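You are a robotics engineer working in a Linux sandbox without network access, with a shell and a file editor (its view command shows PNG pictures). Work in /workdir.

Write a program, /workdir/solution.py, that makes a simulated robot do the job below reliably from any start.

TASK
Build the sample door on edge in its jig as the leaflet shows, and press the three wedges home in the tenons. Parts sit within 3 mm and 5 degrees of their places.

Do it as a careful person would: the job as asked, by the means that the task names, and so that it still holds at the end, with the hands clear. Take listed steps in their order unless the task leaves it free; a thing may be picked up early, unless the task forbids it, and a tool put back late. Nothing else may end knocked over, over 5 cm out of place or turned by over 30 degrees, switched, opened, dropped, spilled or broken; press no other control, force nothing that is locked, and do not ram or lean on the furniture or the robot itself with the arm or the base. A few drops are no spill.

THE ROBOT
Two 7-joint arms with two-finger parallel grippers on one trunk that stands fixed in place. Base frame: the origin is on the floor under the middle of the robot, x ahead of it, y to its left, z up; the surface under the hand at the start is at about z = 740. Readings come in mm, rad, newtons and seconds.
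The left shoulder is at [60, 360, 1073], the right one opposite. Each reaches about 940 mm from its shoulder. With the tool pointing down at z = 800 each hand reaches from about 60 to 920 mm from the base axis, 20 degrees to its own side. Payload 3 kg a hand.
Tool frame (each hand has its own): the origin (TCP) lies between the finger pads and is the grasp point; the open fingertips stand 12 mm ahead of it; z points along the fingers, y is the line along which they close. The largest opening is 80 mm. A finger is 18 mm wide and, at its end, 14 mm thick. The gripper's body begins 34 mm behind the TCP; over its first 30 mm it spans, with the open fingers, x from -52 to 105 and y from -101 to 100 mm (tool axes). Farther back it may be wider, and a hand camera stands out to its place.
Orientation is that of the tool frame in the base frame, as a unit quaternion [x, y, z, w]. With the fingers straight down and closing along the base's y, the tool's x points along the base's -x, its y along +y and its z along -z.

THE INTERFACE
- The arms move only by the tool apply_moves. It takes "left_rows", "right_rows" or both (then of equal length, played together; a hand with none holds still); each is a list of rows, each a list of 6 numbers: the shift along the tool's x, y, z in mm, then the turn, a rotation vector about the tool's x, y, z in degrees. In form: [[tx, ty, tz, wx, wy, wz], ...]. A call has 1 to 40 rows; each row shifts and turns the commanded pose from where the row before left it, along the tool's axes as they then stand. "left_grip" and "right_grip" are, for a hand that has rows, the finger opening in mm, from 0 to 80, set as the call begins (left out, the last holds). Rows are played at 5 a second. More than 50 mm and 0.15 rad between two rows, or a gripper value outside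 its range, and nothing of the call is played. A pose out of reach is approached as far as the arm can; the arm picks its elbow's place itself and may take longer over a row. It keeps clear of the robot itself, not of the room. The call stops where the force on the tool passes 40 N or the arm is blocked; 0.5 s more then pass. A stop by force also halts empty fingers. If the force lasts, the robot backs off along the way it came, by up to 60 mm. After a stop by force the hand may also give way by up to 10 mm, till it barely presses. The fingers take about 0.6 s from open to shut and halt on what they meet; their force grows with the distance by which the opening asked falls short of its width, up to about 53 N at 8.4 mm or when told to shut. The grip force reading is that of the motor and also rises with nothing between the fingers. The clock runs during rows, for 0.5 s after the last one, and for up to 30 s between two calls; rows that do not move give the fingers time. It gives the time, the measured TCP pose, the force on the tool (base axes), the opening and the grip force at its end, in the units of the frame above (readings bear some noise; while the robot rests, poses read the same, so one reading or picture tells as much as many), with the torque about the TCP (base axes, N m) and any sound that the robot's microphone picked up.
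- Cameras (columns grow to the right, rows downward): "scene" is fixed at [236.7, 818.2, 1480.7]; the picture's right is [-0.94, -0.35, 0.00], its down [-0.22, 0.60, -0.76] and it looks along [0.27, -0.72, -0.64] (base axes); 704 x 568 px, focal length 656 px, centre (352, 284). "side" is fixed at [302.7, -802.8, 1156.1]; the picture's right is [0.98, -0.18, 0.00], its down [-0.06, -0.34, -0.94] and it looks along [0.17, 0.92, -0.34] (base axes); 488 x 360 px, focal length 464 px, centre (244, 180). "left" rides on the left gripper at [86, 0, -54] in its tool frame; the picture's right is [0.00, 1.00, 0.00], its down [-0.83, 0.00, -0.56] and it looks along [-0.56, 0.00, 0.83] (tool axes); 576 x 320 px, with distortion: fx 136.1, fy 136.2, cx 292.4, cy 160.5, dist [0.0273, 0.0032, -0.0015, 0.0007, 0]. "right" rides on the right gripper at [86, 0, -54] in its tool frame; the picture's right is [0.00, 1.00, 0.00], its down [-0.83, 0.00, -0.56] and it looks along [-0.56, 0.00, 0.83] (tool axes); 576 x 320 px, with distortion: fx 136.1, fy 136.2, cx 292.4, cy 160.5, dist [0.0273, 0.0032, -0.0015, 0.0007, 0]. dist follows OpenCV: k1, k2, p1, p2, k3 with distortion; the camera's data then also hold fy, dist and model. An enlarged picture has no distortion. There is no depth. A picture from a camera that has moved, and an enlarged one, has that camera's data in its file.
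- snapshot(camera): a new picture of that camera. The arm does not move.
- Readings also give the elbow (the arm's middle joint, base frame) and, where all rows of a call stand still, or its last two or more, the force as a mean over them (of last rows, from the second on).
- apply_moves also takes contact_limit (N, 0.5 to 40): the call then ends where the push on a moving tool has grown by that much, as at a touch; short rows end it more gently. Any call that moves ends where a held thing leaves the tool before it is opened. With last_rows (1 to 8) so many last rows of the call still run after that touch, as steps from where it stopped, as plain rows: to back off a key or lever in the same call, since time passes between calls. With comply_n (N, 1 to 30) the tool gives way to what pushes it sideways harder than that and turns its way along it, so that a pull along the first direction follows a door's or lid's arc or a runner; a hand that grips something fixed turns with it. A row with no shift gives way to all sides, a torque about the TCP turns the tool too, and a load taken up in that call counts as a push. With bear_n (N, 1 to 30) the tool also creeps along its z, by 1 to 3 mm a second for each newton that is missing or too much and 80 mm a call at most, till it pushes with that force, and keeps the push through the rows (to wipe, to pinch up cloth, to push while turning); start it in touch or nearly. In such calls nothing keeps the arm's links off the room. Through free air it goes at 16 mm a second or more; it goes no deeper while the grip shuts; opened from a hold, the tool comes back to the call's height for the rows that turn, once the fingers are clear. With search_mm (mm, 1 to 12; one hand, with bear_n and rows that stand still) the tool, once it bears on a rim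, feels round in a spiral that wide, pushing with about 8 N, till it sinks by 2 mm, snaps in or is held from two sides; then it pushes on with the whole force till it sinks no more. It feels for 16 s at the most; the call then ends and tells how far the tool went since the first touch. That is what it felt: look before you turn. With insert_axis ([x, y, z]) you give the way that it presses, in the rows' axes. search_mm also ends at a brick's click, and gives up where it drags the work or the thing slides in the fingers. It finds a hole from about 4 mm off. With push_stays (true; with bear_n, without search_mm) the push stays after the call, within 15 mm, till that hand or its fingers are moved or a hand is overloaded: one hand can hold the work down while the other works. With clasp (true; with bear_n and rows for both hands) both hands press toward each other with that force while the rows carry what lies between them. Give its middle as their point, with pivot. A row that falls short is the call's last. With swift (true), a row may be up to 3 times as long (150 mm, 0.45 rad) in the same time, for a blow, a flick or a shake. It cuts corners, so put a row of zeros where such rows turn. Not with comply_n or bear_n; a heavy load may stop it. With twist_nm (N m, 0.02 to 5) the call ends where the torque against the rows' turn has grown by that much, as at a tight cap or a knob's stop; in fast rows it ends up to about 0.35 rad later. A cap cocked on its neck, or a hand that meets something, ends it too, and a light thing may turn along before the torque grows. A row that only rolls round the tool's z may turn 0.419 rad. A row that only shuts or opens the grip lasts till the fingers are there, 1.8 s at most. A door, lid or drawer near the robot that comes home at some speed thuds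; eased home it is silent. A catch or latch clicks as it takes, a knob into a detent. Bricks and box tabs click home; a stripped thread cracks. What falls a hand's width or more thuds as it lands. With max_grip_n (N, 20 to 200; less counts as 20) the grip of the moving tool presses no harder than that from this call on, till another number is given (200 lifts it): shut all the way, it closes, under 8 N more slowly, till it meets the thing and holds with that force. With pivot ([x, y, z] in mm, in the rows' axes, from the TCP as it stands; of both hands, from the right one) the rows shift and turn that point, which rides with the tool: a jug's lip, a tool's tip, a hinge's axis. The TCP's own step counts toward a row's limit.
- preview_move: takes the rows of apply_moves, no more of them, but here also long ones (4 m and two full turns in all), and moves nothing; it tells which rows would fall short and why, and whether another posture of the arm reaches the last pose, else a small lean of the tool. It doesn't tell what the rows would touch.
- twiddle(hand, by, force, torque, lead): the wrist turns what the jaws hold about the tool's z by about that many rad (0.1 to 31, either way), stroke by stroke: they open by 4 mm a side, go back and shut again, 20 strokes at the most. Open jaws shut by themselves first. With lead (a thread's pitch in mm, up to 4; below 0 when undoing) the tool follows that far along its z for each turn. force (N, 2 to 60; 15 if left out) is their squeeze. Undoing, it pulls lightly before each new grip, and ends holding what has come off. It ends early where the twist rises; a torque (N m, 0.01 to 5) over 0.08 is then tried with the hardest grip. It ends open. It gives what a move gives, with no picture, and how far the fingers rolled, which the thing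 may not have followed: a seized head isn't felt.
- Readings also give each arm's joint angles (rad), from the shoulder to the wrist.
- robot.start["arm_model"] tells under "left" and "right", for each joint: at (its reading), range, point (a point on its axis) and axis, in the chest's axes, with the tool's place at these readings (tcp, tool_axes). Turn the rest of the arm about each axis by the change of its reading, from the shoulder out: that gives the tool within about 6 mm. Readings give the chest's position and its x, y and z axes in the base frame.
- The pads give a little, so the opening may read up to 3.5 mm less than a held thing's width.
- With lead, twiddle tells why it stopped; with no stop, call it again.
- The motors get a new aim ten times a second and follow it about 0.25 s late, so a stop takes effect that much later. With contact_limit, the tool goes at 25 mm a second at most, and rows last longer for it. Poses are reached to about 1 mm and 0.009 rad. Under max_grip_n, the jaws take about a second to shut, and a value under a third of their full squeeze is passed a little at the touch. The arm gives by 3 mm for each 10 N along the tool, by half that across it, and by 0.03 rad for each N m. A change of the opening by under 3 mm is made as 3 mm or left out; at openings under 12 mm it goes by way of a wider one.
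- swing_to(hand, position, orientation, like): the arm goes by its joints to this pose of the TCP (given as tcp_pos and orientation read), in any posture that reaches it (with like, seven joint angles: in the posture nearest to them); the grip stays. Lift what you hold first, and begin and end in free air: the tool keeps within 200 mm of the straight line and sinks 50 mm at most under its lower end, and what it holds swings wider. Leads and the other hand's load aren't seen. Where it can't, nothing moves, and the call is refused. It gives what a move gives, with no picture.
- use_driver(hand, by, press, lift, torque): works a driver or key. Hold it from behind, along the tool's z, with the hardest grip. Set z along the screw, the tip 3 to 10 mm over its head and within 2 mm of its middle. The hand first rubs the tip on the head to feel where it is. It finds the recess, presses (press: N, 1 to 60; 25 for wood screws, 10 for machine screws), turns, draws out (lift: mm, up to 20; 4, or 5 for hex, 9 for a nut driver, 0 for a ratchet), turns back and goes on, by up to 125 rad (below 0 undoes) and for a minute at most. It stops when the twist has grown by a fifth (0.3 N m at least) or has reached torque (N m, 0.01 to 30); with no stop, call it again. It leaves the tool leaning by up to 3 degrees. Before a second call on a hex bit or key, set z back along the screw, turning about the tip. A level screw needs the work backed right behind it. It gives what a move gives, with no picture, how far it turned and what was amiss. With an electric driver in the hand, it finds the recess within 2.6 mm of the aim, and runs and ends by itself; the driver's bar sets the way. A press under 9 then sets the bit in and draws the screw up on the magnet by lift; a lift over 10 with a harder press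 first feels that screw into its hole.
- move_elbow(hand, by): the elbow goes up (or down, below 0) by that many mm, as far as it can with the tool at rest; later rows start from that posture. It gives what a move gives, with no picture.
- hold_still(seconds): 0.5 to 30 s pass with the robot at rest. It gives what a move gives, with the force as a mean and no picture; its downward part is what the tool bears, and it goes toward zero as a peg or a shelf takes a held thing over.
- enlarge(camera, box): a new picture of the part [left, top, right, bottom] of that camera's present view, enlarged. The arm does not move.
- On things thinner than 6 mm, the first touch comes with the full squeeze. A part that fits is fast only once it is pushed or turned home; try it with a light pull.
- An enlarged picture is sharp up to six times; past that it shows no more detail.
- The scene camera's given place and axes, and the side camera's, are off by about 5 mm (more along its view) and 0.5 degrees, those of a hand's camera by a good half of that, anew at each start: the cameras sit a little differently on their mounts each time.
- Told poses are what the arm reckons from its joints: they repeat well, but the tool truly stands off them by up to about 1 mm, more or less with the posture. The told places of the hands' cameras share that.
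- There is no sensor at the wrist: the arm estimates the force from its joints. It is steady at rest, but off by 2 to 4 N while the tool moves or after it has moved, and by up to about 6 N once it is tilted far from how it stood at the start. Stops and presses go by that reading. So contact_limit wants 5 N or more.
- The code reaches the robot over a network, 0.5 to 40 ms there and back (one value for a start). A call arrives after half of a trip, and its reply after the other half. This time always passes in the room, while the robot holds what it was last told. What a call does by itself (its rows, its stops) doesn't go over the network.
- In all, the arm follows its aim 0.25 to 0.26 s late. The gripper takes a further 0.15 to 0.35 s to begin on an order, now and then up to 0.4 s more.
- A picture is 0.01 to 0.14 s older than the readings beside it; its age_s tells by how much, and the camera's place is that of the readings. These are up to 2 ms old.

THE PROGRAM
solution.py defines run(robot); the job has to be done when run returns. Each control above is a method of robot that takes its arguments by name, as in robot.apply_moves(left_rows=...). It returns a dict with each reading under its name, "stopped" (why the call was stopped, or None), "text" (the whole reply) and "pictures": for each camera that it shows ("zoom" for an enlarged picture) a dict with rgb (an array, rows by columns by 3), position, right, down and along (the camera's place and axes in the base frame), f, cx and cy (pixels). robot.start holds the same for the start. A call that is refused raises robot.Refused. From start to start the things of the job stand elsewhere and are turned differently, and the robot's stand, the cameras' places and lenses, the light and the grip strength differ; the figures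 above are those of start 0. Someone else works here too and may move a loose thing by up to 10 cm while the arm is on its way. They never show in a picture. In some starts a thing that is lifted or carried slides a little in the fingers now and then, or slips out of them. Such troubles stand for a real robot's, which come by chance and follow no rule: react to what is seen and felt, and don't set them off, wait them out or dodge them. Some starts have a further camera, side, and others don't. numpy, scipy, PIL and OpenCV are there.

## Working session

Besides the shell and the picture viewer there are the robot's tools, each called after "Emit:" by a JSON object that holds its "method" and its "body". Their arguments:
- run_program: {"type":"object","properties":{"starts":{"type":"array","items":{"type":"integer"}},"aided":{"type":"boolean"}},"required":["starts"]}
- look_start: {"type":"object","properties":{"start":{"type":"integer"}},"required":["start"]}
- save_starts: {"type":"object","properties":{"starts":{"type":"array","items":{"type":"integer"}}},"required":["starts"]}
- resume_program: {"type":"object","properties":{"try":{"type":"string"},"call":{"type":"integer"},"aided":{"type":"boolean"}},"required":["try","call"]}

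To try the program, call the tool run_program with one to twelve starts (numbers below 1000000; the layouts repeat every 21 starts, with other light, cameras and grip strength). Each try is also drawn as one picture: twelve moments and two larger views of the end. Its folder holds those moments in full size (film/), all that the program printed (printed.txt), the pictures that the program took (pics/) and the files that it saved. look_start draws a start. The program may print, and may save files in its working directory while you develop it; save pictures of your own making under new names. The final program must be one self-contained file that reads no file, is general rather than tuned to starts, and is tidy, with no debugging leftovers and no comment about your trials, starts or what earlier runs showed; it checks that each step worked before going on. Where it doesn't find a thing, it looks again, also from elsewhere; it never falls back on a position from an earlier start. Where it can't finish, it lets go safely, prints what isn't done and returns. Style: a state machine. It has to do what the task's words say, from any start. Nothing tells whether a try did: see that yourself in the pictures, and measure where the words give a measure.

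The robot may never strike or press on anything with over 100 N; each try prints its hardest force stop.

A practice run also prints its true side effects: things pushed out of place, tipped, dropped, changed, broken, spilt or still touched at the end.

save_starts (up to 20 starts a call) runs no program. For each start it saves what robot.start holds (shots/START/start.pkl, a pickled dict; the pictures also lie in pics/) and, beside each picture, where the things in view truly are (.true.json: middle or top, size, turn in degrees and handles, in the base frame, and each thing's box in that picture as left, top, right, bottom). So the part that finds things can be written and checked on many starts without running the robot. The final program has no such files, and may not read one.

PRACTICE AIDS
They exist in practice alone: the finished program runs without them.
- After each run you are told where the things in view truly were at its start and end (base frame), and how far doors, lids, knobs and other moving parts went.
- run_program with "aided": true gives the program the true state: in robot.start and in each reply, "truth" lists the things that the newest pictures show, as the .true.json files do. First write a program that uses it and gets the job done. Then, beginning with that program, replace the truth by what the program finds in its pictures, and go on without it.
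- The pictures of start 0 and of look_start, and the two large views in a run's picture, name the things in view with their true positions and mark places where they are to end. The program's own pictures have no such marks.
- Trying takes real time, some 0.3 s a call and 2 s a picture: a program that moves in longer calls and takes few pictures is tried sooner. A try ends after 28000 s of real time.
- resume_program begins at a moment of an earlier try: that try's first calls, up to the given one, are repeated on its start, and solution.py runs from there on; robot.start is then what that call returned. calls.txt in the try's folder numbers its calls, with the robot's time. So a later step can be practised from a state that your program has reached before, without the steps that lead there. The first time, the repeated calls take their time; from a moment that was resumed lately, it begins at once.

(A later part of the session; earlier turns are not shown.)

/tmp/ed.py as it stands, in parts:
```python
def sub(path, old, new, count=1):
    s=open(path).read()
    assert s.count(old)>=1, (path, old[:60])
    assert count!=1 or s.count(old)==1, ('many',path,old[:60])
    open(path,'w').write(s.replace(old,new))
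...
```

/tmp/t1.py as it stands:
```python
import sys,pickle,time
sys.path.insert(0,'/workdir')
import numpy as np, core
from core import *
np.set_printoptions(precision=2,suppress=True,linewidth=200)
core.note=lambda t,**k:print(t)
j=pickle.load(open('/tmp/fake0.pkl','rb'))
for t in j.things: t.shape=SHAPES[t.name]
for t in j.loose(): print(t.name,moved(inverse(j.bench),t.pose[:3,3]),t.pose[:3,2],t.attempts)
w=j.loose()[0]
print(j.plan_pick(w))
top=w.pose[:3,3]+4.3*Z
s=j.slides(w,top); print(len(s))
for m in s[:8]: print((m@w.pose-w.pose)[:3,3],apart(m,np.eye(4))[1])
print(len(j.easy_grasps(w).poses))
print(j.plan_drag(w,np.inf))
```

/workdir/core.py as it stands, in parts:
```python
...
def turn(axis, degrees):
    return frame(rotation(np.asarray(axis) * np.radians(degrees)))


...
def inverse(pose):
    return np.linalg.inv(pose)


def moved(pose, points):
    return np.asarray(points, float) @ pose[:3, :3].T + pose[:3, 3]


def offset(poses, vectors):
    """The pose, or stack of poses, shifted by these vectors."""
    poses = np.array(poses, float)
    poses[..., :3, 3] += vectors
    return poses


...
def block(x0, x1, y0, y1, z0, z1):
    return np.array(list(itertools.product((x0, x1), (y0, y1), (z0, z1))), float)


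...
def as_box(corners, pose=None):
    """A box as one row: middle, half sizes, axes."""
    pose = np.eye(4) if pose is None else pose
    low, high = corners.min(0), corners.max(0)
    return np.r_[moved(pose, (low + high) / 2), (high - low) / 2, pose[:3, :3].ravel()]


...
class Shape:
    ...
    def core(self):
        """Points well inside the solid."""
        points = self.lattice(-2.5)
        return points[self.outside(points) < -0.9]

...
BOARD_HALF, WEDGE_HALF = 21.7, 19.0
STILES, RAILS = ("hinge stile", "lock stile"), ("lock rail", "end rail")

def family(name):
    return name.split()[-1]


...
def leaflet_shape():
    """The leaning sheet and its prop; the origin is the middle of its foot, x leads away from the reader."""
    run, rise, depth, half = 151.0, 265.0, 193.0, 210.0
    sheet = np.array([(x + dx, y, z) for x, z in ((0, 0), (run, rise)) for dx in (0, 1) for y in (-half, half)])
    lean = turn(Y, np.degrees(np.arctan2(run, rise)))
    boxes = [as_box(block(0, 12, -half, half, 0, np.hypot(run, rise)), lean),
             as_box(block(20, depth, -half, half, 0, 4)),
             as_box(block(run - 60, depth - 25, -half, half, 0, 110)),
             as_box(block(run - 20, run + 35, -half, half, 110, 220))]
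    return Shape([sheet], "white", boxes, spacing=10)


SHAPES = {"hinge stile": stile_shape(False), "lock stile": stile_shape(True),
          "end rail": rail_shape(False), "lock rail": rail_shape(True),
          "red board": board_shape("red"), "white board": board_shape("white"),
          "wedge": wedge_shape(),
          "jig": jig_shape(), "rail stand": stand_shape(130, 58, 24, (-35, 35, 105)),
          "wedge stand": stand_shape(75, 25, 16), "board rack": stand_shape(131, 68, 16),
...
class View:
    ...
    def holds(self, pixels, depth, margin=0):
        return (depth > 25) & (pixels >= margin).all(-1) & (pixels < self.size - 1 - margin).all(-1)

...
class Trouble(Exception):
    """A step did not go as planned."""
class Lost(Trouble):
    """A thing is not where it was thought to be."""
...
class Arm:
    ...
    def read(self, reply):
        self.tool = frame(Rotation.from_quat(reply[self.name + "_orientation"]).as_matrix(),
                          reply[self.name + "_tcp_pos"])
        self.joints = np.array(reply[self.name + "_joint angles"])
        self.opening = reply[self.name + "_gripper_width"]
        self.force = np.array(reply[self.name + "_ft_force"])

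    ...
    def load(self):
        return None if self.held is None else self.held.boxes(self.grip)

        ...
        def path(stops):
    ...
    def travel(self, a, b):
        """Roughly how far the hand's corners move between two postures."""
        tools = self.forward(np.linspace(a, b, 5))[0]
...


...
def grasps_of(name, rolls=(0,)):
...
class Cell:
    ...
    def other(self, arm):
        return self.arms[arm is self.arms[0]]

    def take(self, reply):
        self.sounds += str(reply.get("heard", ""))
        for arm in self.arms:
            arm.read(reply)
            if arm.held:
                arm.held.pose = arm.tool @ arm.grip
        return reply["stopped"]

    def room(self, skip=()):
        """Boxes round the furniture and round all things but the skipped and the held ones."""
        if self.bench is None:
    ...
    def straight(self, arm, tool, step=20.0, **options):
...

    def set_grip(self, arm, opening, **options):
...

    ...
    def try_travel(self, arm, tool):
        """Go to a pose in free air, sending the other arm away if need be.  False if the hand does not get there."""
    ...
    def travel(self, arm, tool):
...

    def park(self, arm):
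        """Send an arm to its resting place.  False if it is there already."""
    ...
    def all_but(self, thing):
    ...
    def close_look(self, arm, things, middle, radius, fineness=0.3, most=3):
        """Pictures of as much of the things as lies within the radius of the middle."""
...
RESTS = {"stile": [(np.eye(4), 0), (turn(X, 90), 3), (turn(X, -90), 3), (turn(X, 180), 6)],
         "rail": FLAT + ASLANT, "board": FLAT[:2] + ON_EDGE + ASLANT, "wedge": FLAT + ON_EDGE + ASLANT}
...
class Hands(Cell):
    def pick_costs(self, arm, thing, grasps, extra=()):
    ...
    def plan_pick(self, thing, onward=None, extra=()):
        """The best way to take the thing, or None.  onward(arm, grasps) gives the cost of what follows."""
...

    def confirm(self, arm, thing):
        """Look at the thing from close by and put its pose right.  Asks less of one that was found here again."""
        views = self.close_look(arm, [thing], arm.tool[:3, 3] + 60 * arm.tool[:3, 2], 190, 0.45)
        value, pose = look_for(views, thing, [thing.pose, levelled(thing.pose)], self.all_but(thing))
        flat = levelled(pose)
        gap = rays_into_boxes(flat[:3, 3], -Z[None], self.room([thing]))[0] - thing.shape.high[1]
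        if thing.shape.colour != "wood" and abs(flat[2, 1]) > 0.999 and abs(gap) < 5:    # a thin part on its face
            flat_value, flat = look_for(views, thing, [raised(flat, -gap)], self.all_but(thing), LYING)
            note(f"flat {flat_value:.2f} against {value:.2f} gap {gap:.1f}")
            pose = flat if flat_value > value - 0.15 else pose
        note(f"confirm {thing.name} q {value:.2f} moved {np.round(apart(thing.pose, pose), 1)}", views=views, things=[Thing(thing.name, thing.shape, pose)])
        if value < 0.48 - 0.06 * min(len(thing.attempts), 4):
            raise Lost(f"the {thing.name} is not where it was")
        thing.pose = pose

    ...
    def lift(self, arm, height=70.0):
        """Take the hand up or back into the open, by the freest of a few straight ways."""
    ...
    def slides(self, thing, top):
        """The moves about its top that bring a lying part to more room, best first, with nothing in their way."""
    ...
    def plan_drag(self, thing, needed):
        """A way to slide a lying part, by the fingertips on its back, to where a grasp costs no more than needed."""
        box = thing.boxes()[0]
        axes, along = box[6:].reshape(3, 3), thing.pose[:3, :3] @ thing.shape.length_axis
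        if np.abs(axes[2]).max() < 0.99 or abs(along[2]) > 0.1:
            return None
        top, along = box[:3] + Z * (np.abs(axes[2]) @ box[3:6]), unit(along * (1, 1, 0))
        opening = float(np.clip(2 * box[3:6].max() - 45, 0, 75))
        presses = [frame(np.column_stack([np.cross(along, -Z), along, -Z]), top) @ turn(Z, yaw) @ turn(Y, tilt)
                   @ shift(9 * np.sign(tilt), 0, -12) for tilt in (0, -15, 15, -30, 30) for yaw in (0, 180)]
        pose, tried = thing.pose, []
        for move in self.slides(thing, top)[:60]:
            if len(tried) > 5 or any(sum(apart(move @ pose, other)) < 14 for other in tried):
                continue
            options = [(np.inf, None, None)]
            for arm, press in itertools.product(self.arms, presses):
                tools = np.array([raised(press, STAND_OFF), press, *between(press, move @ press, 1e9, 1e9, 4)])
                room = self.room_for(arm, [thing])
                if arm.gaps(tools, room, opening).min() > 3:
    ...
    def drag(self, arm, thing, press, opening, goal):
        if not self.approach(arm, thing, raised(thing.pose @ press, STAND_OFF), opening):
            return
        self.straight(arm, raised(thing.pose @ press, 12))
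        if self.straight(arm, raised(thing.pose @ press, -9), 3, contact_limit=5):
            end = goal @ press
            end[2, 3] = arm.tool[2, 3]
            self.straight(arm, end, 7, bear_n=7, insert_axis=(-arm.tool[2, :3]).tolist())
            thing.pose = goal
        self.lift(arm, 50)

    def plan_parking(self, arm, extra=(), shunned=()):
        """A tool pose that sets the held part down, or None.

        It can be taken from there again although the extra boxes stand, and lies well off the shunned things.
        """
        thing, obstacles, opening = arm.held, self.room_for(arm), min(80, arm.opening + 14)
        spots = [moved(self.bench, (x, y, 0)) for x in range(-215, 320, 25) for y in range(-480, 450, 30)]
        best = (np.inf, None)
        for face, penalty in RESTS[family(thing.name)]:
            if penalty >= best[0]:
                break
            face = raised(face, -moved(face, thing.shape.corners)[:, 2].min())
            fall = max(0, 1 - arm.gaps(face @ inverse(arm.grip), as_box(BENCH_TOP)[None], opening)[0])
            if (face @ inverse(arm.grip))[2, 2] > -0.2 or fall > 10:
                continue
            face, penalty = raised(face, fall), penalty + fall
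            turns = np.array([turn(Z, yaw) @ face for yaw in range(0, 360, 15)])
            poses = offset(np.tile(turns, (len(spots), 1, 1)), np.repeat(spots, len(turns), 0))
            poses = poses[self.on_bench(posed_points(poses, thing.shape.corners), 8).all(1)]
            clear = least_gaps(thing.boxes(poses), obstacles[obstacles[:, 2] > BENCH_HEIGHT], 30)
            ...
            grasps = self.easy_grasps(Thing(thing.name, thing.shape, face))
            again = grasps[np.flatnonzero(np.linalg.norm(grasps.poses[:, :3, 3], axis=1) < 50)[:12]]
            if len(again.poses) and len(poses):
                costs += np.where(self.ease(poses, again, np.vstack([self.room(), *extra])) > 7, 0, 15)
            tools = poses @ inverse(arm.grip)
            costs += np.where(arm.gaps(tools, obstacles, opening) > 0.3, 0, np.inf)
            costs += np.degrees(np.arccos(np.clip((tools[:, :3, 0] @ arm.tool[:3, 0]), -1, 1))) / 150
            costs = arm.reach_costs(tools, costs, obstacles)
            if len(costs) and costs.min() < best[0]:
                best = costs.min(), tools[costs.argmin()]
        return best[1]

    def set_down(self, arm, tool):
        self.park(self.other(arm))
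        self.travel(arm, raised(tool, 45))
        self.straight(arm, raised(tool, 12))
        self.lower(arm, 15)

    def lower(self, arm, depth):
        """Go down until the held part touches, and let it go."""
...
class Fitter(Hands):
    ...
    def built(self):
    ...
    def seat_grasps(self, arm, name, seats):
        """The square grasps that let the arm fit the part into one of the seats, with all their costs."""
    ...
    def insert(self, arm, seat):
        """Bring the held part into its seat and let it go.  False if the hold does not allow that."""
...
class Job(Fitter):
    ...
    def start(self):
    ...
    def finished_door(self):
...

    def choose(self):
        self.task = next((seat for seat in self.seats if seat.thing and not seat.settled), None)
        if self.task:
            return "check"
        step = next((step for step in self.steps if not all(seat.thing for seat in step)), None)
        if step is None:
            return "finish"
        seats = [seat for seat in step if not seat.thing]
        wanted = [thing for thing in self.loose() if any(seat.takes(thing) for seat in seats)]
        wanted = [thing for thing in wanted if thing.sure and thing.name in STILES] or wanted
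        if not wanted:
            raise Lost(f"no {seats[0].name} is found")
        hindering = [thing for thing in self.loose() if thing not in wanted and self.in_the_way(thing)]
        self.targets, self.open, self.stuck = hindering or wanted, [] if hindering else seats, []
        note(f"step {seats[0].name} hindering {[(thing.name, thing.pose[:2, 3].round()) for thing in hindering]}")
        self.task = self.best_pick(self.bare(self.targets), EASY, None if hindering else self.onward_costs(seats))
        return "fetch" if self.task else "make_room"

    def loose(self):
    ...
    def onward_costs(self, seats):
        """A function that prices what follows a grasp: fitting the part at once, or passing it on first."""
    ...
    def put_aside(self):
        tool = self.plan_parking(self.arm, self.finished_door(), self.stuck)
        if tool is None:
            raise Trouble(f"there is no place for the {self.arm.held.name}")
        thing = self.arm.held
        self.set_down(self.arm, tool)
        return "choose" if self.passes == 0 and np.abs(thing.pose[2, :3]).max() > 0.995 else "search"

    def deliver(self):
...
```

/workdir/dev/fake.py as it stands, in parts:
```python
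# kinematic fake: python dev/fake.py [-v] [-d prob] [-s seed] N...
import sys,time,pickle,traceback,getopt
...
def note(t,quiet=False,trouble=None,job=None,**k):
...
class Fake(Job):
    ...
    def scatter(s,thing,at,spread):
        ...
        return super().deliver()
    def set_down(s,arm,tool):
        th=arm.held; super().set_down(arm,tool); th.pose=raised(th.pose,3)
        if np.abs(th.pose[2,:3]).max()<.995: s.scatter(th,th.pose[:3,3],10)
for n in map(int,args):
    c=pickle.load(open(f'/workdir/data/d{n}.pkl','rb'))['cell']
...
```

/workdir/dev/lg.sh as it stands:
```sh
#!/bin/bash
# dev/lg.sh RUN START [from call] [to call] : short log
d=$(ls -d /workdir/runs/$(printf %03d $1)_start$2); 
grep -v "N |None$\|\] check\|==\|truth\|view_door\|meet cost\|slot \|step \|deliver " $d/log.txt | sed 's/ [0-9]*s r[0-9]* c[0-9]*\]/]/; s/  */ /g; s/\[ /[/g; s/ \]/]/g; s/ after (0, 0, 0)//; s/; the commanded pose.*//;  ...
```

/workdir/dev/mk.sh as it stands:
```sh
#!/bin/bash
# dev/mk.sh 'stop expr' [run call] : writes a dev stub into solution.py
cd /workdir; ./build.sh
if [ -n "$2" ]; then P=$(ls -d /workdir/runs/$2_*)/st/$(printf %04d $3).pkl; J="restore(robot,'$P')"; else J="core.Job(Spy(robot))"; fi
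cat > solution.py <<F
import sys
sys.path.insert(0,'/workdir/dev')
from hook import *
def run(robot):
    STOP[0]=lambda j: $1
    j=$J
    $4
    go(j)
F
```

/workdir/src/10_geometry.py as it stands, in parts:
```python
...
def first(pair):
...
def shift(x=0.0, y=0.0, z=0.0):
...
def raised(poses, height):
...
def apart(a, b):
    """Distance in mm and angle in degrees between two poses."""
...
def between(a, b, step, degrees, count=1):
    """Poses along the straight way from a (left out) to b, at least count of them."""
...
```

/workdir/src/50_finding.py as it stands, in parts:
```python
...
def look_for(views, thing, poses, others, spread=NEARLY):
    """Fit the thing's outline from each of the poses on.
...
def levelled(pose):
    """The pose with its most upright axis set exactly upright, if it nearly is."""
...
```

```bash
cd /workdir && cat dev/ed.py; rm -rf src_ctx10; cp -r src src_ctx10; python - <<'E'
import sys; sys.path.insert(0,'dev')
from ed import *
sub(H,'''    def plan_parking(self, arm, extra=(), shunned=()):
        """A tool pose that sets the held part down, or None.
''','''    def parking_places(self, arm, extra=(), shunned=()):
        """A few different tool poses that set the held part down, best first.
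''')
sub(H,'''        best = (np.inf, None)
        for face, penalty in RESTS[family(thing.name)]:
            if penalty >= best[0]:
                break
''','''        options, places = [], []
        for face, penalty in RESTS[family(thing.name)]:
            if any(cost <= penalty for cost, _ in options):
                break
''')
sub(H,'''            if len(costs) and costs.min() < best[0]:
                best = costs.min(), tools[costs.argmin()]
        return best[1]

    def set_down(self, arm, tool):
        self.park(self.other(arm))
        self.travel(arm, raised(tool, 45))
        self.straight(arm, raised(tool, 12))
        self.lower(arm, 15)
''','''            options += [(costs[i], tools[i]) for i in np.argsort(costs)[:300] if np.isfinite(costs[i])]
        for _, tool in sorted(options, key=first):
            if len(places) < 6 and all(sum(apart(tool, other)) > 100 for other in places):
                places.append(tool)
        return places

    def set_down(self, arm, extra=(), shunned=()):
        """Lay the held part on the bench.  False if there is no place for it."""
        self.park(self.other(arm))
        for tool in self.parking_places(arm, extra, shunned):
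            if self.try_travel(arm, raised(tool, 45)):
                self.straight(arm, raised(tool, 12))
                self.lower(arm, 15)
                return True
        return False
''')
sub(J,'''        tool = self.plan_parking(self.arm, self.finished_door(), self.stuck)
        if tool is None:
            raise Trouble(f"there is no place for the {self.arm.held.name}")
        thing = self.arm.held
        self.set_down(self.arm, tool)
''','''        thing = self.arm.held
        if not self.set_down(self.arm, self.finished_door(), self.stuck):
            raise Trouble(f"there is no place for the {thing.name}")
''')
sub(J,'''        if arm.held:
            tool = self.plan_parking(arm)
            if tool is not None:
                self.try_travel(arm, raised(tool, 45))
            self.lower(arm, 300)
''','''        if arm.held and not self.set_down(arm):
            self.lower(arm, 300)
''')
sub(H,'''                   @ shift(9 * np.sign(tilt), 0, -12) for tilt in (0, -15, 15, -30, 30) for yaw in (0, 180)]''',
'''                   @ shift(9 * np.sign(tilt), 0, -12) for tilt in (0, -15, 15, -30, 30)
                   for yaw in range(0, 360, 180 if opening else 30)]''')
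sub(H,'''    def confirm(self, arm, thing):
        """Look at the thing from close by and put its pose right.  Asks less of one that was found here again."""
        views = self.close_look(arm, [thing], arm.tool[:3, 3] + 60 * arm.tool[:3, 2], 190, 0.45)
        value, pose = look_for(views, thing, [thing.pose, levelled(thing.pose)], self.all_but(thing))
''','''    def confirm(self, arm, thing, likely=()):
        """Look at the thing from close by and put its pose right.  Asks less of one that was found here again."""
        views = self.close_look(arm, [thing], arm.tool[:3, 3] + 60 * arm.tool[:3, 2], 190, 0.45)
        value, pose = look_for(views, thing, [thing.pose, levelled(thing.pose), *likely], self.all_but(thing))
''')
sub(H,'''        self.straight(arm, raised(thing.pose @ press, 12))
        if self.straight(arm, raised(thing.pose @ press, -9), 3, contact_limit=5):
            end = goal @ press
            end[2, 3] = arm.tool[2, 3]
            self.straight(arm, end, 7, bear_n=7, insert_axis=(-arm.tool[2, :3]).tolist())
            thing.pose = goal
        self.lift(arm, 50)
''','''        start = thing.pose
        self.straight(arm, raised(start @ press, 12))
        if self.straight(arm, raised(start @ press, -9), 3, contact_limit=5):
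            end = goal @ press
            end[2, 3] = arm.tool[2, 3]
            self.straight(arm, end, 7, bear_n=7, insert_axis=(-arm.tool[2, :3]).tolist())
            thing.pose = goal
        self.lift(arm, 50)
        self.confirm(arm, thing, between(goal, start, 6, 3))
''')
s=open('dev/fake.py').read()
s=s.replace('''    def set_down(s,arm,tool):
        th=arm.held; super().set_down(arm,tool); th.pose=raised(th.pose,3)
        if np.abs(th.pose[2,:3]).max()<.995: s.scatter(th,th.pose[:3,3],10)
''','''    def set_down(s,arm,*a):
        th=arm.held
        if not super().set_down(arm,*a): return False
        th.pose=raised(th.pose,3)
        if np.abs(th.pose[2,:3]).max()<.995: s.scatter(th,th.pose[:3,3],10)
        return True
''')
open('dev/fake.py','w').write(s)
E
./build.sh; OMP_NUM_THREADS=1 python /tmp/t1.py | tail -2; grep -n "def between" -A12 src/10_geometry.py; grep -n "def find_leaflet" -A32 src/50_finding.py
```

```text
def sub(path, old, new, count=1):
    s=open(path).read()
    assert s.count(old)>=1, (path, old[:60])
    assert count!=1 or s.count(old)==1, ('many',path,old[:60])
    open(path,'w').write(s.replace(old,new))
def span(path, start, end, new):
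    """replace from start up to (not including) end"""
    s=open(path).read()
    assert s.count(start)==1,(path,start,s.count(start))
    a=s.index(start); b=s.index(end,a+len(start)) if end else len(s)
    open(path,'w').write(s[:a]+new+s[b:])
G,M,V,A,F,R,C,H,D,J=['/workdir/src/'+n+'.py' for n in '10_geometry 20_models 30_vision 40_arm 50_finding 55_grasps 60_cell 70_hands 80_door 90_job'.split()]
       [  0.  ,  -1.  ,   0.  , 744.37],
       [  0.  ,   0.  ,   0.  ,   1.  ]]))
84:def between(a, b, step, degrees, count=1):
85-    """Poses along the straight way from a (left out) to b, at least count of them."""
86-    distance, angle = apart(a, b)
87-    count = int(max(count, np.ceil(distance / step), np.ceil(angle / degrees)))
88-    spin = rotation_vector(a[:3, :3].T @ b[:3, :3])
89-    return [frame(a[:3, :3] @ rotation(spin * t), a[:3, 3] + (b[:3, 3] - a[:3, 3]) * t)
90-            for t in np.arange(1, count + 1) / count]
91-
92-
93-def block(x0, x1, y0, y1, z0, z1):
94-    return np.array(list(itertools.product((x0, x1), (y0, y1), (z0, z1))), float)
95-
96-
82:def find_leaflet(views, bench):
83-    """The leaflet's pose, from its white sheet against the green top, and how well it matches."""
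84-    across = np.linspace(-200, 200, 11)
85-    groups = [([(0.57 * z, y, z) for y in across for z in (5, 14)], "white"),
86-              ([(0.57 * z, y, z) for y in across for z in (40, 80, 140)], "white"),
87-              ([(x, y, 0) for y in across for x in (-5, -20)], "green")]
88-    for side, (y, colour) in itertools.product((-1, 1), ((203, "white"), (217, "green"))):
89-        groups.append(([(0.57 * z, side * y, z) for z in (0, 8, 16, 25, 40, 60)], colour))
90-
91-    def score(poses):
92-        total = 0
93-        for points, colour in groups:
94-            points = posed_points(poses, np.array(points))
95-            votes = {"white": 0.5, "green": 0.5}
96-            for view in views:
97-                pixels, depth = view.project(points)
98-                for name in votes:
99-                    votes[name] += (view.holds(pixels, depth) & (view.coloured(name, pixels) == 1)).sum(1)
100-            total += np.log(0.1 + votes[colour] / sum(votes.values())) / len(groups)
101-        return np.exp(total) - 0.1
102-
103-    seeds = [bench @ shift(x, y) @ turn(Z, yaw) for x, y, yaw
104-             in itertools.product(range(60, 260, 15), range(-200, 201, 20), range(-18, 19, 6))]
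105-    poses, values = climb(score, seeds, np.array([8, 15, 0, 0, 0, 0.05]), 4, 12)
106-    return poses[0], values[0]
107-
108-
109-class Hull:
110-    """The room over the bench that looks like one colour from all sides and that no known thing explains."""
111-
112-    def __init__(self, views, colour, bench, known):
113-        area = moved(bench, WORK_AREA)
114-        furniture = np.vstack([moved_boxes(bench, SURROUNDINGS)] + [each.boxes() for each in known if each.name == "leaflet"])
```

```bash
cd /workdir && python - <<'E'
import sys; sys.path.insert(0,'dev')
from ed import *
sub(M,'''    run, rise, depth, half = 151.0, 265.0, 193.0, 210.0
''','''    run, rise, depth, half = SHEET_RUN, SHEET_RISE, 193.0, SHEET_HALF
''')
sub(M,'''    lean = turn(Y, np.degrees(np.arctan2(run, rise)))
    boxes = [as_box(block(0, 12, -half, half, 0, np.hypot(run, rise)), lean),''','''    boxes = [as_box(block(0, 12, -half, half, 0, np.hypot(run, rise)), SHEET_LEAN),''')
sub(M,'''STILES, RAILS = ''','''SHEET_RUN, SHEET_RISE, SHEET_HALF = 151.0, 265.0, 210.0
SHEET_LEAN = turn(Y, np.degrees(np.arctan2(SHEET_RUN, SHEET_RISE)))
STILES, RAILS = ''')
sub(J,'''    def choose(self):
''','''    def through_leaflet(self, thing):
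        """True if the thing stands through the leaflet's sheet, which it would carry off."""
        on_sheet = inverse(self.thing("leaflet").pose @ SHEET_LEAN) @ thing.pose
        front, back = sorted(moved(on_sheet, np.outer((-1, 1), thing.shape.high * thing.shape.length_axis)), key=first)
        if front[0] > -12 or back[0] < 12:
            return False
        _, across, up = front + (back - front) * front[0] / (front[0] - back[0])
        return abs(across) < SHEET_HALF - 15 and 25 < up < SHEET_RISE

    def choose(self):
        for thing in filter(self.through_leaflet, self.loose()):
            print(f"The {family(thing.name)} is stuck through the leaflet.")
            return "finish" if self.searches else "search"
''')
s=open('dev/hook.py').read()
s+='''
def inject_lift(plan,seed=0):
    """dev only: drop one part of each listed family while it is lifted"""
    rng=np.random.default_rng(seed+int(abs(SPY[0].start['left_tcp_pos'][0])*10)); plan=[[f,int(rng.integers({'board':6,'wedge':3,'rail':3,'stile':2}[f]))] for f in plan]
    lift=core.Hands.lift
    def f(s,arm,height=70.0):
        hit=False
        if arm.held and height==70:
            for p in plan:
                if p[0]==core.family(arm.held.name):
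                    p[1]-=1; hit|=p[1]==-1
        if not hit: return lift(s,arm,height)
        lift(s,arm,float(rng.uniform(25,75))); th,arm.held=arm.held,None
        note(f'INJECT lift drop {th.name} at {th.pose[:3,3]}'); s.set_grip(arm,min(80,arm.opening+6)); s.set_grip(arm,0)
        raise core.Lost(f'the {th.name} has left the fingers')
    core.Hands.lift=f
'''
open('dev/hook.py','w').write(s)
E
./build.sh; cat > /tmp/t2.py <<'E'
import sys,pickle,glob
sys.path.insert(0,'/workdir')
import numpy as np, core
from core import *
n=0
for f in sorted(glob.glob('/workdir/runs/03[0-7]*_start*/st/*.pkl')):
    try: j=pickle.load(open(f,'rb'))
    except Exception as e: continue
    if len(j.things)<5: continue
    for t in j.things: t.shape=SHAPES[t.name]
    r=[t.name for t in j.loose() if j.through_leaflet(t)]; n+=1
    if r: print(f,r)
print(n)
E
OMP_NUM_THREADS=1 python /tmp/t2.py; (OMP_NUM_THREADS=1 timeout 3000 python dev/fake.py -d 0.1 -s 1 11 0 1 2 3 4 8 12 13 14 15 17 > /tmp/f1.txt 2>&1 &); dev/mk.sh False "" "" "inject_lift(['board','board','wedge','rail','stile'])"
```

```text
/workdir/runs/037_start40/st/0054.pkl ['lock rail']
/workdir/runs/037_start40/st/0054fetch.pkl ['lock rail']
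1162
```

Emit:
{"method": "run_program", "body": {"starts": [34,42,43,54]}}

```text
start 34: the program ran to its end; ended at 1425 s after 1205 calls; force stops 0; side effects: none; picture: runs/041_start34/film.png
truly, at the start (base frame, mm): hinge stile middle [568.0, -123.0, 758.0], turned -86.0 degrees; lock stile middle [443.0, -230.0, 758.0], turned -95.0 degrees; end rail middle [475.0, 33.0, 751.0], turned -151.0 degrees; lock rail middle [653.0, -230.0, 773.0], turned 177.0 degrees; end rail middle [653.0, 82.0, 751.0], turned -90.0 degrees; red door board middle [501.0, -430.0, 767.0], turned -90.0 degrees; red door board middle [633.0, -430.0, 767.0], turned -90.0 degrees; white door board middle [589.0, -430.0, 767.0], turned -90.0 degrees; white door board middle [721.0, -430.0, 767.0], turned -90.0 degrees; red door board middle [545.0, -430.0, 767.0], turned -90.0 degrees; red door board middle [677.0, -430.0, 767.0], turned -90.0 degrees; tenon wedge middle [568.0, 275.0, 763.0], turned -90.0 degrees; tenon wedge middle [616.0, 275.0, 763.0], turned -90.0 degrees; tenon wedge middle [664.0, 275.0, 763.0], turned -90.0 degrees; leaflet middle [877.0, -54.0, 873.0], turned -95.0 degrees; mitred side middle [621.0, -683.0, 751.0], turned 0.0 degrees
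truly, at the end (base frame, mm): hinge stile middle [656.0, -130.0, 766.0], turned -90.0 degrees; lock stile middle [656.0, -130.0, 922.0], turned -90.0 degrees; end rail middle [656.0, -262.0, 853.0], turned 90.0 degrees; lock rail middle [656.0, -130.0, 853.0], turned -90.0 degrees; end rail middle [656.0, 2.0, 853.0], turned -90.0 degrees; red door board middle [657.0, -63.0, 887.0], turned -90.0 degrees; red door board middle [656.0, -196.0, 800.0], turned 90.0 degrees; white door board middle [656.0, -196.0, 843.0], turned 90.0 degrees; white door board middle [657.0, -63.0, 843.0], turned 90.0 degrees; red door board middle [656.0, -195.0, 887.0], turned -90.0 degrees; red door board middle [656.0, -63.0, 800.0], turned 90.0 degrees; tenon wedge middle [656.0, -262.0, 943.0], turned -90.0 degrees; tenon wedge middle [656.0, -130.0, 943.0], turned -90.0 degrees; tenon wedge middle [656.0, 2.0, 943.0], turned -90.0 degrees
Trouble in state fetch: the hinge stile has left the fingers
Trouble in state deliver: the rail's side cannot be made out
Trouble in state fetch: the lock rail has left the fingers
Trouble in state fetch: the end rail has left the fingers
Trouble in state fetch: the white board has left the fingers
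Trouble in state fetch: the white board is not where it was
Trouble in state fetch: the white board has left the fingers
Trouble in state fetch: the white board is not where it was
Trouble in state fetch: the wedge has left the fingers
The door is built and wedged.

start 42: the program ran to its end; ended at 1145 s after 891 calls; force stops 1, the hardest at 40 N; side effects: none; picture: runs/041_start42/film.png
truly, at the start (base frame, mm): hinge stile middle [429.0, -32.0, 758.0], turned -94.0 degrees; lock stile middle [348.0, 51.0, 758.0], turned -81.0 degrees; end rail middle [729.0, 436.0, 751.0], turned 28.0 degrees; lock rail middle [409.0, 184.0, 751.0], turned 59.0 degrees; end rail middle [654.0, 45.0, 751.0], turned 16.0 degrees; red door board middle [401.0, -280.0, 767.0], turned -90.0 degrees; red door board middle [533.0, -280.0, 767.0], turned -90.0 degrees; white door board middle [489.0, -280.0, 767.0], turned -90.0 degrees; white door board middle [621.0, -280.0, 767.0], turned -90.0 degrees; red door board middle [445.0, -280.0, 767.0], turned -90.0 degrees; red door board middle [577.0, -280.0, 767.0], turned -90.0 degrees; tenon wedge middle [468.0, 425.0, 763.0], turned -90.0 degrees; tenon wedge middle [516.0, 425.0, 763.0], turned -90.0 degrees; tenon wedge middle [564.0, 425.0, 763.0], turned -90.0 degrees; leaflet middle [795.0, 9.0, 873.0], turned -91.0 degrees; mitred side middle [521.0, -533.0, 751.0], turned 0.0 degrees
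truly, at the end (base frame, mm): hinge stile middle [556.0, 20.0, 766.0], turned -90.0 degrees; lock stile middle [556.0, 20.0, 922.0], turned -90.0 degrees; end rail middle [556.0, -112.0, 853.0], turned 90.0 degrees; lock rail middle [556.0, 19.0, 853.0], turned -90.0 degrees; end rail middle [556.0, 152.0, 853.0], turned -90.0 degrees; red door board middle [556.0, 85.0, 887.0], turned -90.0 degrees; red door board middle [556.0, -47.0, 800.0], turned -90.0 degrees; white door board middle [556.0, 85.0, 843.0], turned -90.0 degrees; white door board middle [556.0, -47.0, 843.0], turned -90.0 degrees; red door board middle [556.0, 86.0, 800.0], turned -90.0 degrees; red door board middle [556.0, -46.0, 887.0], turned 90.0 degrees; tenon wedge middle [556.0, -112.0, 943.0], turned -90.0 degrees; tenon wedge middle [556.0, 19.0, 943.0], turned 90.0 degrees; tenon wedge middle [556.0, 151.0, 943.0], turned 89.0 degrees; mitred side middle [521.0, -533.0, 751.0], turned 0.0 degrees
Trouble in state fetch: the end rail has left the fingers
Trouble in state deliver: the rail's side cannot be made out
Trouble in state fetch: the red board has left the fingers
Trouble in state fetch: the red board has left the fingers
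Trouble in state fetch: the lock stile has left the fingers
Trouble in state fetch: the wedge has left the fingers
The door is built and wedged.

start 43: the program ran to its end; ended at 1299 s after 1021 calls; force stops 0; side effects: none; picture: runs/041_start43/film.png
truly, at the start (base frame, mm): hinge stile middle [538.0, 11.0, 758.0], turned -94.0 degrees; lock stile middle [432.0, 118.0, 758.0], turned 82.0 degrees; end rail middle [536.0, 159.0, 800.0], turned -100.0 degrees; lock rail middle [572.0, -107.0, 758.0], turned -176.0 degrees; end rail middle [853.0, 265.0, 751.0], turned 37.0 degrees; red door board middle [501.0, -330.0, 767.0], turned -90.0 degrees; red door board middle [633.0, -330.0, 767.0], turned -90.0 degrees; white door board middle [589.0, -330.0, 767.0], turned -90.0 degrees; white door board middle [721.0, -330.0, 767.0], turned -90.0 degrees; red door board middle [545.0, -330.0, 767.0], turned -90.0 degrees; red door board middle [677.0, -330.0, 767.0], turned -90.0 degrees; tenon wedge middle [568.0, 375.0, 763.0], turned -90.0 degrees; tenon wedge middle [616.0, 375.0, 763.0], turned -90.0 degrees; tenon wedge middle [664.0, 375.0, 763.0], turned -90.0 degrees; leaflet middle [871.0, -53.0, 873.0], turned -93.0 degrees; mitred side middle [621.0, -583.0, 751.0], turned 0.0 degrees
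truly, at the end (base frame, mm): hinge stile middle [656.0, -30.0, 766.0], turned -90.0 degrees; lock stile middle [656.0, -31.0, 922.0], turned 90.0 degrees; end rail middle [656.0, 102.0, 853.0], turned -90.0 degrees; lock rail middle [656.0, -31.0, 853.0], turned 90.0 degrees; end rail middle [657.0, -163.0, 853.0], turned 90.0 degrees; red door board middle [656.0, -97.0, 887.0], turned -90.0 degrees; red door board middle [656.0, 36.0, 887.0], turned -90.0 degrees; white door board middle [656.0, 36.0, 843.0], turned -90.0 degrees; white door board middle [656.0, -96.0, 843.0], turned -90.0 degrees; red door board middle [656.0, 36.0, 800.0], turned -90.0 degrees; red door board middle [656.0, -97.0, 800.0], turned -90.0 degrees; tenon wedge middle [657.0, -163.0, 943.0], turned 91.0 degrees; tenon wedge middle [656.0, 102.0, 943.0], turned 90.0 degrees; tenon wedge middle [656.0, -31.0, 943.0], turned 90.0 degrees
Trouble in state fetch: the end rail has left the fingers
Trouble in state fetch: the hinge stile has left the fingers
Trouble in state fetch: the red board has left the fingers
Trouble in state fetch: the red board has left the fingers
Trouble in state fetch: the wedge has left the fingers
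Trouble in state fit_in: the wedge has left the fingers
The door is built and wedged.

start 54: the program ran to its end; ended at 1050 s after 825 calls; force stops 0; side effects: none; picture: runs/041_start54/film.png
truly, at the start (base frame, mm): hinge stile middle [527.0, -24.0, 758.0], turned -90.0 degrees; lock stile middle [447.0, -102.0, 758.0], turned 91.0 degrees; end rail middle [894.0, 233.0, 751.0], turned -155.0 degrees; lock rail middle [463.0, 204.0, 751.0], turned 81.0 degrees; end rail middle [762.0, 425.0, 751.0], turned -61.0 degrees; red door board middle [501.0, -280.0, 767.0], turned -90.0 degrees; red door board middle [633.0, -280.0, 767.0], turned -90.0 degrees; white door board middle [589.0, -280.0, 767.0], turned -90.0 degrees; white door board middle [721.0, -280.0, 767.0], turned -90.0 degrees; red door board middle [545.0, -280.0, 767.0], turned -90.0 degrees; red door board middle [677.0, -280.0, 767.0], turned -90.0 degrees; tenon wedge middle [568.0, 425.0, 763.0], turned -90.0 degrees; tenon wedge middle [616.0, 425.0, 763.0], turned -90.0 degrees; tenon wedge middle [664.0, 425.0, 763.0], turned -90.0 degrees; mitred side middle [621.0, -533.0, 751.0], turned 0.0 degrees; mitred side middle [621.0, -597.0, 751.0], turned 180.0 degrees
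truly, at the end (base frame, mm): hinge stile middle [656.0, 20.0, 766.0], turned -90.0 degrees; lock stile middle [656.0, 20.0, 922.0], turned 90.0 degrees; end rail middle [656.0, 152.0, 853.0], turned -90.0 degrees; lock rail middle [656.0, 20.0, 853.0], turned -90.0 degrees; end rail middle [656.0, -113.0, 853.0], turned 90.0 degrees; red door board middle [656.0, -47.0, 800.0], turned -90.0 degrees; red door board middle [656.0, 86.0, 800.0], turned -90.0 degrees; white door board middle [656.0, 86.0, 843.0], turned -90.0 degrees; white door board middle [656.0, -46.0, 843.0], turned -90.0 degrees; red door board middle [656.0, 86.0, 887.0], turned -90.0 degrees; red door board middle [656.0, -46.0, 887.0], turned -90.0 degrees; tenon wedge middle [656.0, -113.0, 943.0], turned 90.0 degrees; tenon wedge middle [656.0, 152.0, 943.0], turned 90.0 degrees; tenon wedge middle [656.0, 20.0, 943.0], turned 90.0 degrees
Trouble in state fetch: the hinge stile has left the fingers
Trouble in state fetch: the lock rail has left the fingers
Trouble in state fetch: the red board has left the fingers
Trouble in state fetch: the white board has left the fingers
Trouble in state fetch: the wedge has left the fingers
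The door is built and wedged.
```

```bash
cd /workdir; cat /tmp/f1.txt | cut -c1-260; for s in 34 42 43; do echo "--- $s"; dev/lg.sh 41 $s | grep -B3 -A1 "TROUBLE.*\(not where\|made out\)\|leant\|out of reach\|passed its limit\|left the tool" | cut -c1-180 | grep -v "found\|missing\|^--\|leaflet"; done | head -70
```

```text
11 OK calls 293 cpu 75 drops 1 {'slide': 1, 'put_aside': 3, 'search': 1, 'recover': 1} passes 4 worst 2.9 ['slipped']
0 FAIL wedge calls 493 cpu 97 drops 5 {'slide': 3, 'put_aside': 14, 'search': 5, 'recover': 5} passes 5 worst 2.3 ['slipped']
1 FAIL wedge calls 392 cpu 508 drops 3 {'slide': 2, 'put_aside': 2, 'search': 14, 'recover': 14} passes 4 worst 2.0 ['slipped', 'the wedge cannot be grasped']
2 OK calls 258 cpu 53 drops 0 {'slide': 0, 'put_aside': 2, 'search': 0, 'recover': 0} passes 4 worst 3.3 []
3 FAIL wedge calls 335 cpu 643 drops 1 {'slide': 1, 'put_aside': 1, 'search': 12, 'recover': 12} passes 3 worst 2.9 ['slipped', 'the wedge cannot be grasped']
4 FAIL red board calls 360 cpu 188 drops 3 {'slide': 2, 'put_aside': 3, 'search': 14, 'recover': 14} passes 5 worst 2.0 ['slipped', 'the red board cannot be grasped']
8 FAIL red board calls 358 cpu 178 drops 4 {'slide': 2, 'put_aside': 1, 'search': 15, 'recover': 15} passes 5 worst 1.5 ['slipped', 'the red board cannot be grasped']
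12 FAIL lock rail calls 199 cpu 125 drops 2 {'slide': 0, 'put_aside': 0, 'search': 13, 'recover': 13} passes 3 worst 1.8 ['slipped', 'the end rail cannot be grasped']
13 FAIL end rail calls 182 cpu 119 drops 1 {'slide': 1, 'put_aside': 1, 'search': 11, 'recover': 11} passes 2 worst 2.5 ['slipped', 'the end rail cannot be grasped']
14 FAIL red board calls 313 cpu 160 drops 1 {'slide': 1, 'put_aside': 3, 'search': 12, 'recover': 12} passes 3 worst 1.2 ['slipped', 'the red board cannot be grasped']
15 FAIL wedge calls 348 cpu 87 drops 2 {'slide': 1, 'put_aside': 1, 'search': 12, 'recover': 12} passes 4 worst 1.4 ['slipped', 'the wedge cannot be grasped']
17 OK calls 306 cpu 65 drops 2 {'slide': 2, 'put_aside': 1, 'search': 2, 'recover': 2} passes 6 worst 2.9 ['slipped']
--- 34
[246] confirm end rail q 0.83 moved [1.3 0.2] #011
[252] grip end rail q 0.82 opening 21.1 change [-0.03 -0.15 0.36 -0.01 0.07 0.09] #012
[259] groove side 1 q 0.21 n 36 dark [-0.21 -0.14 0.53] #013
[259] TROUBLE the rail's side cannot be made out
[261] grip end rail q 0.85 opening 21.1 change [0.17 0. 0.28 0.06 -3.42 -0.24] #014
[418] seen lock rail 0.0 q 0.80 colour 1.00 85 off [-0.04 0.14 0.61 0.31 0.04 0.02]
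[418] fetch end rail at [698.45 69.19 750.53] right cost 1.5 grasp [0. 10.14 -54.28] z [0.26 -0.02 -0.97] width 36.0 opening 62.0
[428] confirm end rail q 0.87 moved [1.1 0.1] #032
[432] > apply_moves stopped in row 3 (right hand): the held thing left the tool
[432] TROUBLE the end rail has left the fingers
[646] fetch white board at [721.63 -430.56 766.64] right cost 0.0 grasp [16. 0. 16.5] z [-0. 0. -1.] width 9.0 opening 35.0
[650] confirm white board q 0.32 moved [2.5 1.5] #053
[650] TROUBLE the white board is not where it was
[907] seen white board -66.0 q 0.84 colour 0.95 61 off [-0. 0.19 0.93 0.34 -0. 0.02]
[907] fetch white board at [722.46 -430.84 766.2] right cost 0.0 grasp [-8. 0. 16.5] z [0.01 0.01 -1.] width 9.0 opening 35.0
[911] confirm white board q 0.35 moved [2.1 2.8] #060
[911] TROUBLE the white board is not where it was
--- 42
[81] grip hinge stile q 0.74 opening 22.1 change [-0.1 0.43 0.19 0.19 -0.05 -0.01] #004
[87] grip hinge stile q 0.73 opening 22.1 change [-0.11 0.05 0.13 0.01 0.1 -0.05] #005
[87] line_up hinge stile 0.0 right error [0.11 0.47 -0.87 0. -0.17 -0.08] #006
[88] > apply_moves stopped in row 13 (right hand): the force on the tool passed its limit at 40 N (the readings are from after the stop)
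[88] entered 0 stopped in row 13 (right hand): the force on the tool passed its limit at 40 N (the readings are from after the stop)
[93] grip hinge stile q 0.75 opening 22.1 change [0.3 -0.01 0.47 -0.06 0.2 -0.01] #007
[302] grip end rail q 0.80 opening 20.8 change [0.05 0.6 0.18 0.01 -0.06 0.27] #032
[307] groove side 1 q 0.78 n 36 dark [0.58 0.63 0.69] #033
[313] groove side -1 q 0.13 n 36 dark [-0.09 -0.01 0.07] #034
[313] TROUBLE the rail's side cannot be made out
[315] grip end rail q 0.86 opening 20.8 change [-0.53 0.15 0.11 0.02 2.83 -0.18] #035
--- 43
[856] fetch wedge at [567.61 375.45 761.84] left cost 0.4 grasp [-0. 0. 15.] z [0. 0. -1.] width 8.6 opening 34.6
[864] confirm wedge q 0.64 moved [1.7 0.3] #082
[869] grip wedge q 0.67 opening 7.7 change [-0.63 0.43 -1.41 -0.07 -0.56 0.03] #083
[871] > apply_moves heard: thud stopped in row 7 (left hand): the held thing left the tool
[871] TROUBLE the wedge has left the fingers
```

```bash
cd /workdir && cat > /tmp/t3.py <<'E'
import sys,pickle,time
sys.path.insert(0,'/workdir')
import numpy as np, core
from core import *
np.set_printoptions(precision=2,suppress=True,linewidth=200)
core.note=lambda t,**k:None
for n in (0,1,3,4,8,12,13,14,15):
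    j=pickle.load(open(f'/tmp/fake{n}.pkl','rb'))
    for t in j.things: t.shape=SHAPES[t.name]
    B=inverse(j.bench); L=B@j.thing('leaflet').pose
    print(n,'jig',j.bench[:2,3].round(),'built',len(j.built()),'leaflet',L[:2,3].round(),np.degrees(np.arctan2(L[1,0],L[0,0])).round(),j.trace[-6:])
    for t in j.targets: 
        p=B@t.pose; print('    ',t.name,p[:3,3].round(),'long',p[:3,:3]@t.shape.length_axis,'up',p[2,:3],len(t.attempts))
E
OMP_NUM_THREADS=1 python /tmp/t3.py
```

```text
0 jig [555.  20.] built 13 leaflet [143. -10.] -1.0 ['choose', 'fetch', 'deliver', 'put_aside', 'choose', 'fetch']
     wedge [-115.  120.    4.] long [ 1.  0. -0.] up [ 0. -1. -0.] 0
1 jig [655. -30.] built 13 leaflet [119. -17.] -3.0 ['choose', 'make_room', 'recover', 'search', 'choose', 'make_room']
     wedge [-51. 176.   4.] long [0.54 0.84 0.  ] up [-0. -1.  0.] 0
3 jig [706. -79.] built 13 leaflet [138.   0.] -0.0 ['choose', 'make_room', 'recover', 'search', 'choose', 'make_room']
     wedge [ 51. -16.   4.] long [0.15 0.99 0.  ] up [ 0. -1.  0.] 0
4 jig [606.  20.] built 9 leaflet [125. -60.] 3.0 ['choose', 'make_room', 'recover', 'search', 'choose', 'make_room']
     red board [  80. -160.    5.] long [-0.52 -0.85  0.  ] up [ 0. -1.  0.] 0
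8 jig [456. -29.] built 9 leaflet [138.  -0.] -0.0 ['choose', 'make_room', 'recover', 'search', 'choose', 'make_room']
     red board [  68. -100.    4.] long [0.08 1.   0.  ] up [ 0. -1.  0.] 0
12 jig [655.  19.] built 3 leaflet [130. -51.] -2.0 ['choose', 'make_room', 'recover', 'search', 'choose', 'make_room']
     end rail [73. 69. 11.] long [-0.24 -0.97 -0.  ] up [ 0. -1. -0.] 0
13 jig [ 657. -130.] built 3 leaflet [126.  84.] -5.0 ['choose', 'make_room', 'recover', 'search', 'choose', 'make_room']
     end rail [74. 85. 11.] long [-0.18  0.98  0.  ] up [-0.  1.  0.] 0
14 jig [456. -30.] built 9 leaflet [135.  45.] -1.0 ['choose', 'make_room', 'recover', 'search', 'choose', 'make_room']
     red board [  69. -142.    4.] long [ 0.15  0.99 -0.  ] up [-0.  1. -0.] 0
15 jig [605.  19.] built 13 leaflet [124.  86.] 2.0 ['choose', 'make_room', 'recover', 'search', 'choose', 'make_room']
     wedge [-85. 440.   4.] long [-1.    0.08  0.  ] up [ 0. -1.  0.] 0
```

```bash
cd /workdir && cat > /tmp/t4.py <<'E'
import sys,pickle,time
sys.path.insert(0,'/workdir')
import numpy as np, core
from core import *
np.set_printoptions(precision=1,suppress=True,linewidth=200)
core.note=lambda t,**k:print('     ',t)
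for n in map(int,sys.argv[2:]):
    j=pickle.load(open(f'/workdir/data/stuck{n}.pkl','rb'))
    for t in j.things: t.shape=SHAPES[t.name]
    L=j.thing('leaflet'); L.pose=offset(L.pose,float(sys.argv[1])*X); t=j.targets[0]; t0=time.time()
    p=j.plan_pick(t); top=t.pose[:3,3]+Z*(t.pose[2,3]-j.bench[2,3]); s=j.slides(t,top)
    print(n,t.name,'pick',p and p.cost,'slides',len(s),[(tuple((m@t.pose-t.pose)[:2,3].round().astype(int).tolist()),round(apart(m,np.eye(4))[1])) for m in s[:4]]); j.plan_drag(t,np.inf); print(f'      {time.time()-t0:.0f}s')
E
for n in 0 1 3 4 8 12 13 14 15; do cp /tmp/fake$n.pkl data/stuck$n.pkl; done; OMP_NUM_THREADS=1 python /tmp/t4.py 38 1 15 3 4 8 12 13 14
```

```text
1 wedge pick None slides 2882 [((-90, 0), 0), ((-90, -12), 0), ((-84, 0), 6), ((-90, -30), 0)]
      15s
15 wedge pick None slides 0 []
      1s
3 wedge pick None slides 3143 [((48, -170), 48), ((42, -170), 48), ((48, -170), 42), ((36, -170), 48)]
      15s
4 red board pick None slides 171 [((-6, -12), 30), ((12, -30), 42), ((18, -30), 42), ((24, -30), 42)]
      drag red board by [ -6. -12.   0.] 30 deg right cost 0.5 then 1.3635952183402236
      2s
8 red board pick None slides 1647 [((60, -85), 18), ((60, -85), 24), ((36, -85), 42), ((30, -55), 48)]
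      4s
12 end rail pick 7.141924125567833 slides 635 [((42, 55), 12), ((6, 55), 6), ((48, 55), 12), ((30, 55), 6)]
      7s
13 end rail pick None slides 73 [((0, 55), 18), ((0, 55), 12), ((6, 55), 12), ((-6, 55), 12)]
      5s
14 red board pick None slides 1064 [((6, -30), 6), ((12, -30), 6), ((60, -30), 0), ((18, -30), 6)]
      4s
```

```bash
cd /workdir && cat > /tmp/t5.py <<'E'
import sys,pickle,time
sys.path.insert(0,'/workdir')
import numpy as np, core
from core import *
np.set_printoptions(precision=2,suppress=True,linewidth=200)
core.note=lambda t,**k:print('     ',t)
j=pickle.load(open(f'/workdir/data/stuck0.pkl','rb'))
for t in j.things: t.shape=SHAPES[t.name]
t=j.targets[0]; seats=j.open; print([s.place[0,3] for s in seats])
for a in j.arms:
    g,c=j.seat_grasps(a,'wedge',seats); print(a.name,len(c),np.sort(c)[:5]); 
    for i in np.argsort(c)[:6]: print('   ',g.holds[i][:3,3],g.holds[i][:3,2],g.widths[i],c[i])
on=j.onward_costs(seats); g=grasps_of('wedge')
for a in j.arms:
    c,o=j.pick_costs(a,t,g); f=np.flatnonzero(np.isfinite(c)); oc=on(a,g[f])
    for i,k in zip(f,oc): print(a.name,g.holds[i][:3,3],g.holds[i][:3,2],g.holds[i][:3,0],g.widths[i],round(c[i],2),round(k,2))
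E
OMP_NUM_THREADS=1 python /tmp/t5.py
```

```text
[np.float64(-132.0)]
left 92 [0.66 0.66 0.68 0.68 0.69]
    [ 0.  0. 15.] [-0.  0. -1.] 8.6 0.6639943357338576
    [-0.  0. 15.] [ 0.  0. -1.] 8.6 0.6639943357338579
    [ 1.81  0.   14.76] [-0.26  0.   -0.97] 8.6 0.6847394061741554
    [-1.81  0.   14.76] [ 0.26  0.   -0.97] 8.6 0.6847394061741559
    [ 2.72  0.   18.14] [-0.26  0.   -0.97] 8.6 0.6909474058395579
    [-2.72  0.   18.14] [ 0.26  0.   -0.97] 8.6 0.6909474058395583
right 128 [0.66 0.66 0.69 0.69 0.69]
    [-0.  0. 15.] [ 0.  0. -1.] 8.6 0.6584730512150124
    [ 0.  0. 15.] [-0.  0. -1.] 8.6 0.6584730512150128
    [-0.   0.  16.5] [ 0.  0. -1.] 8.6 0.6861607794436171
    [ 0.   0.  16.5] [-0.  0. -1.] 8.6 0.6861607794436174
    [-0.   0.  18.5] [ 0.  0. -1.] 8.6 0.6886636632627762
    [ 0.   0.  18.5] [-0.  0. -1.] 8.6 0.6886636632627765
left [  0.  -10.5  11. ] [0. 1. 0.] [ 0.  0. -1.] 13.9 1.42 6.0
right [  0.  -10.5  11. ] [0. 1. 0.] [ 0.  0. -1.] 13.9 1.43 6.0
```

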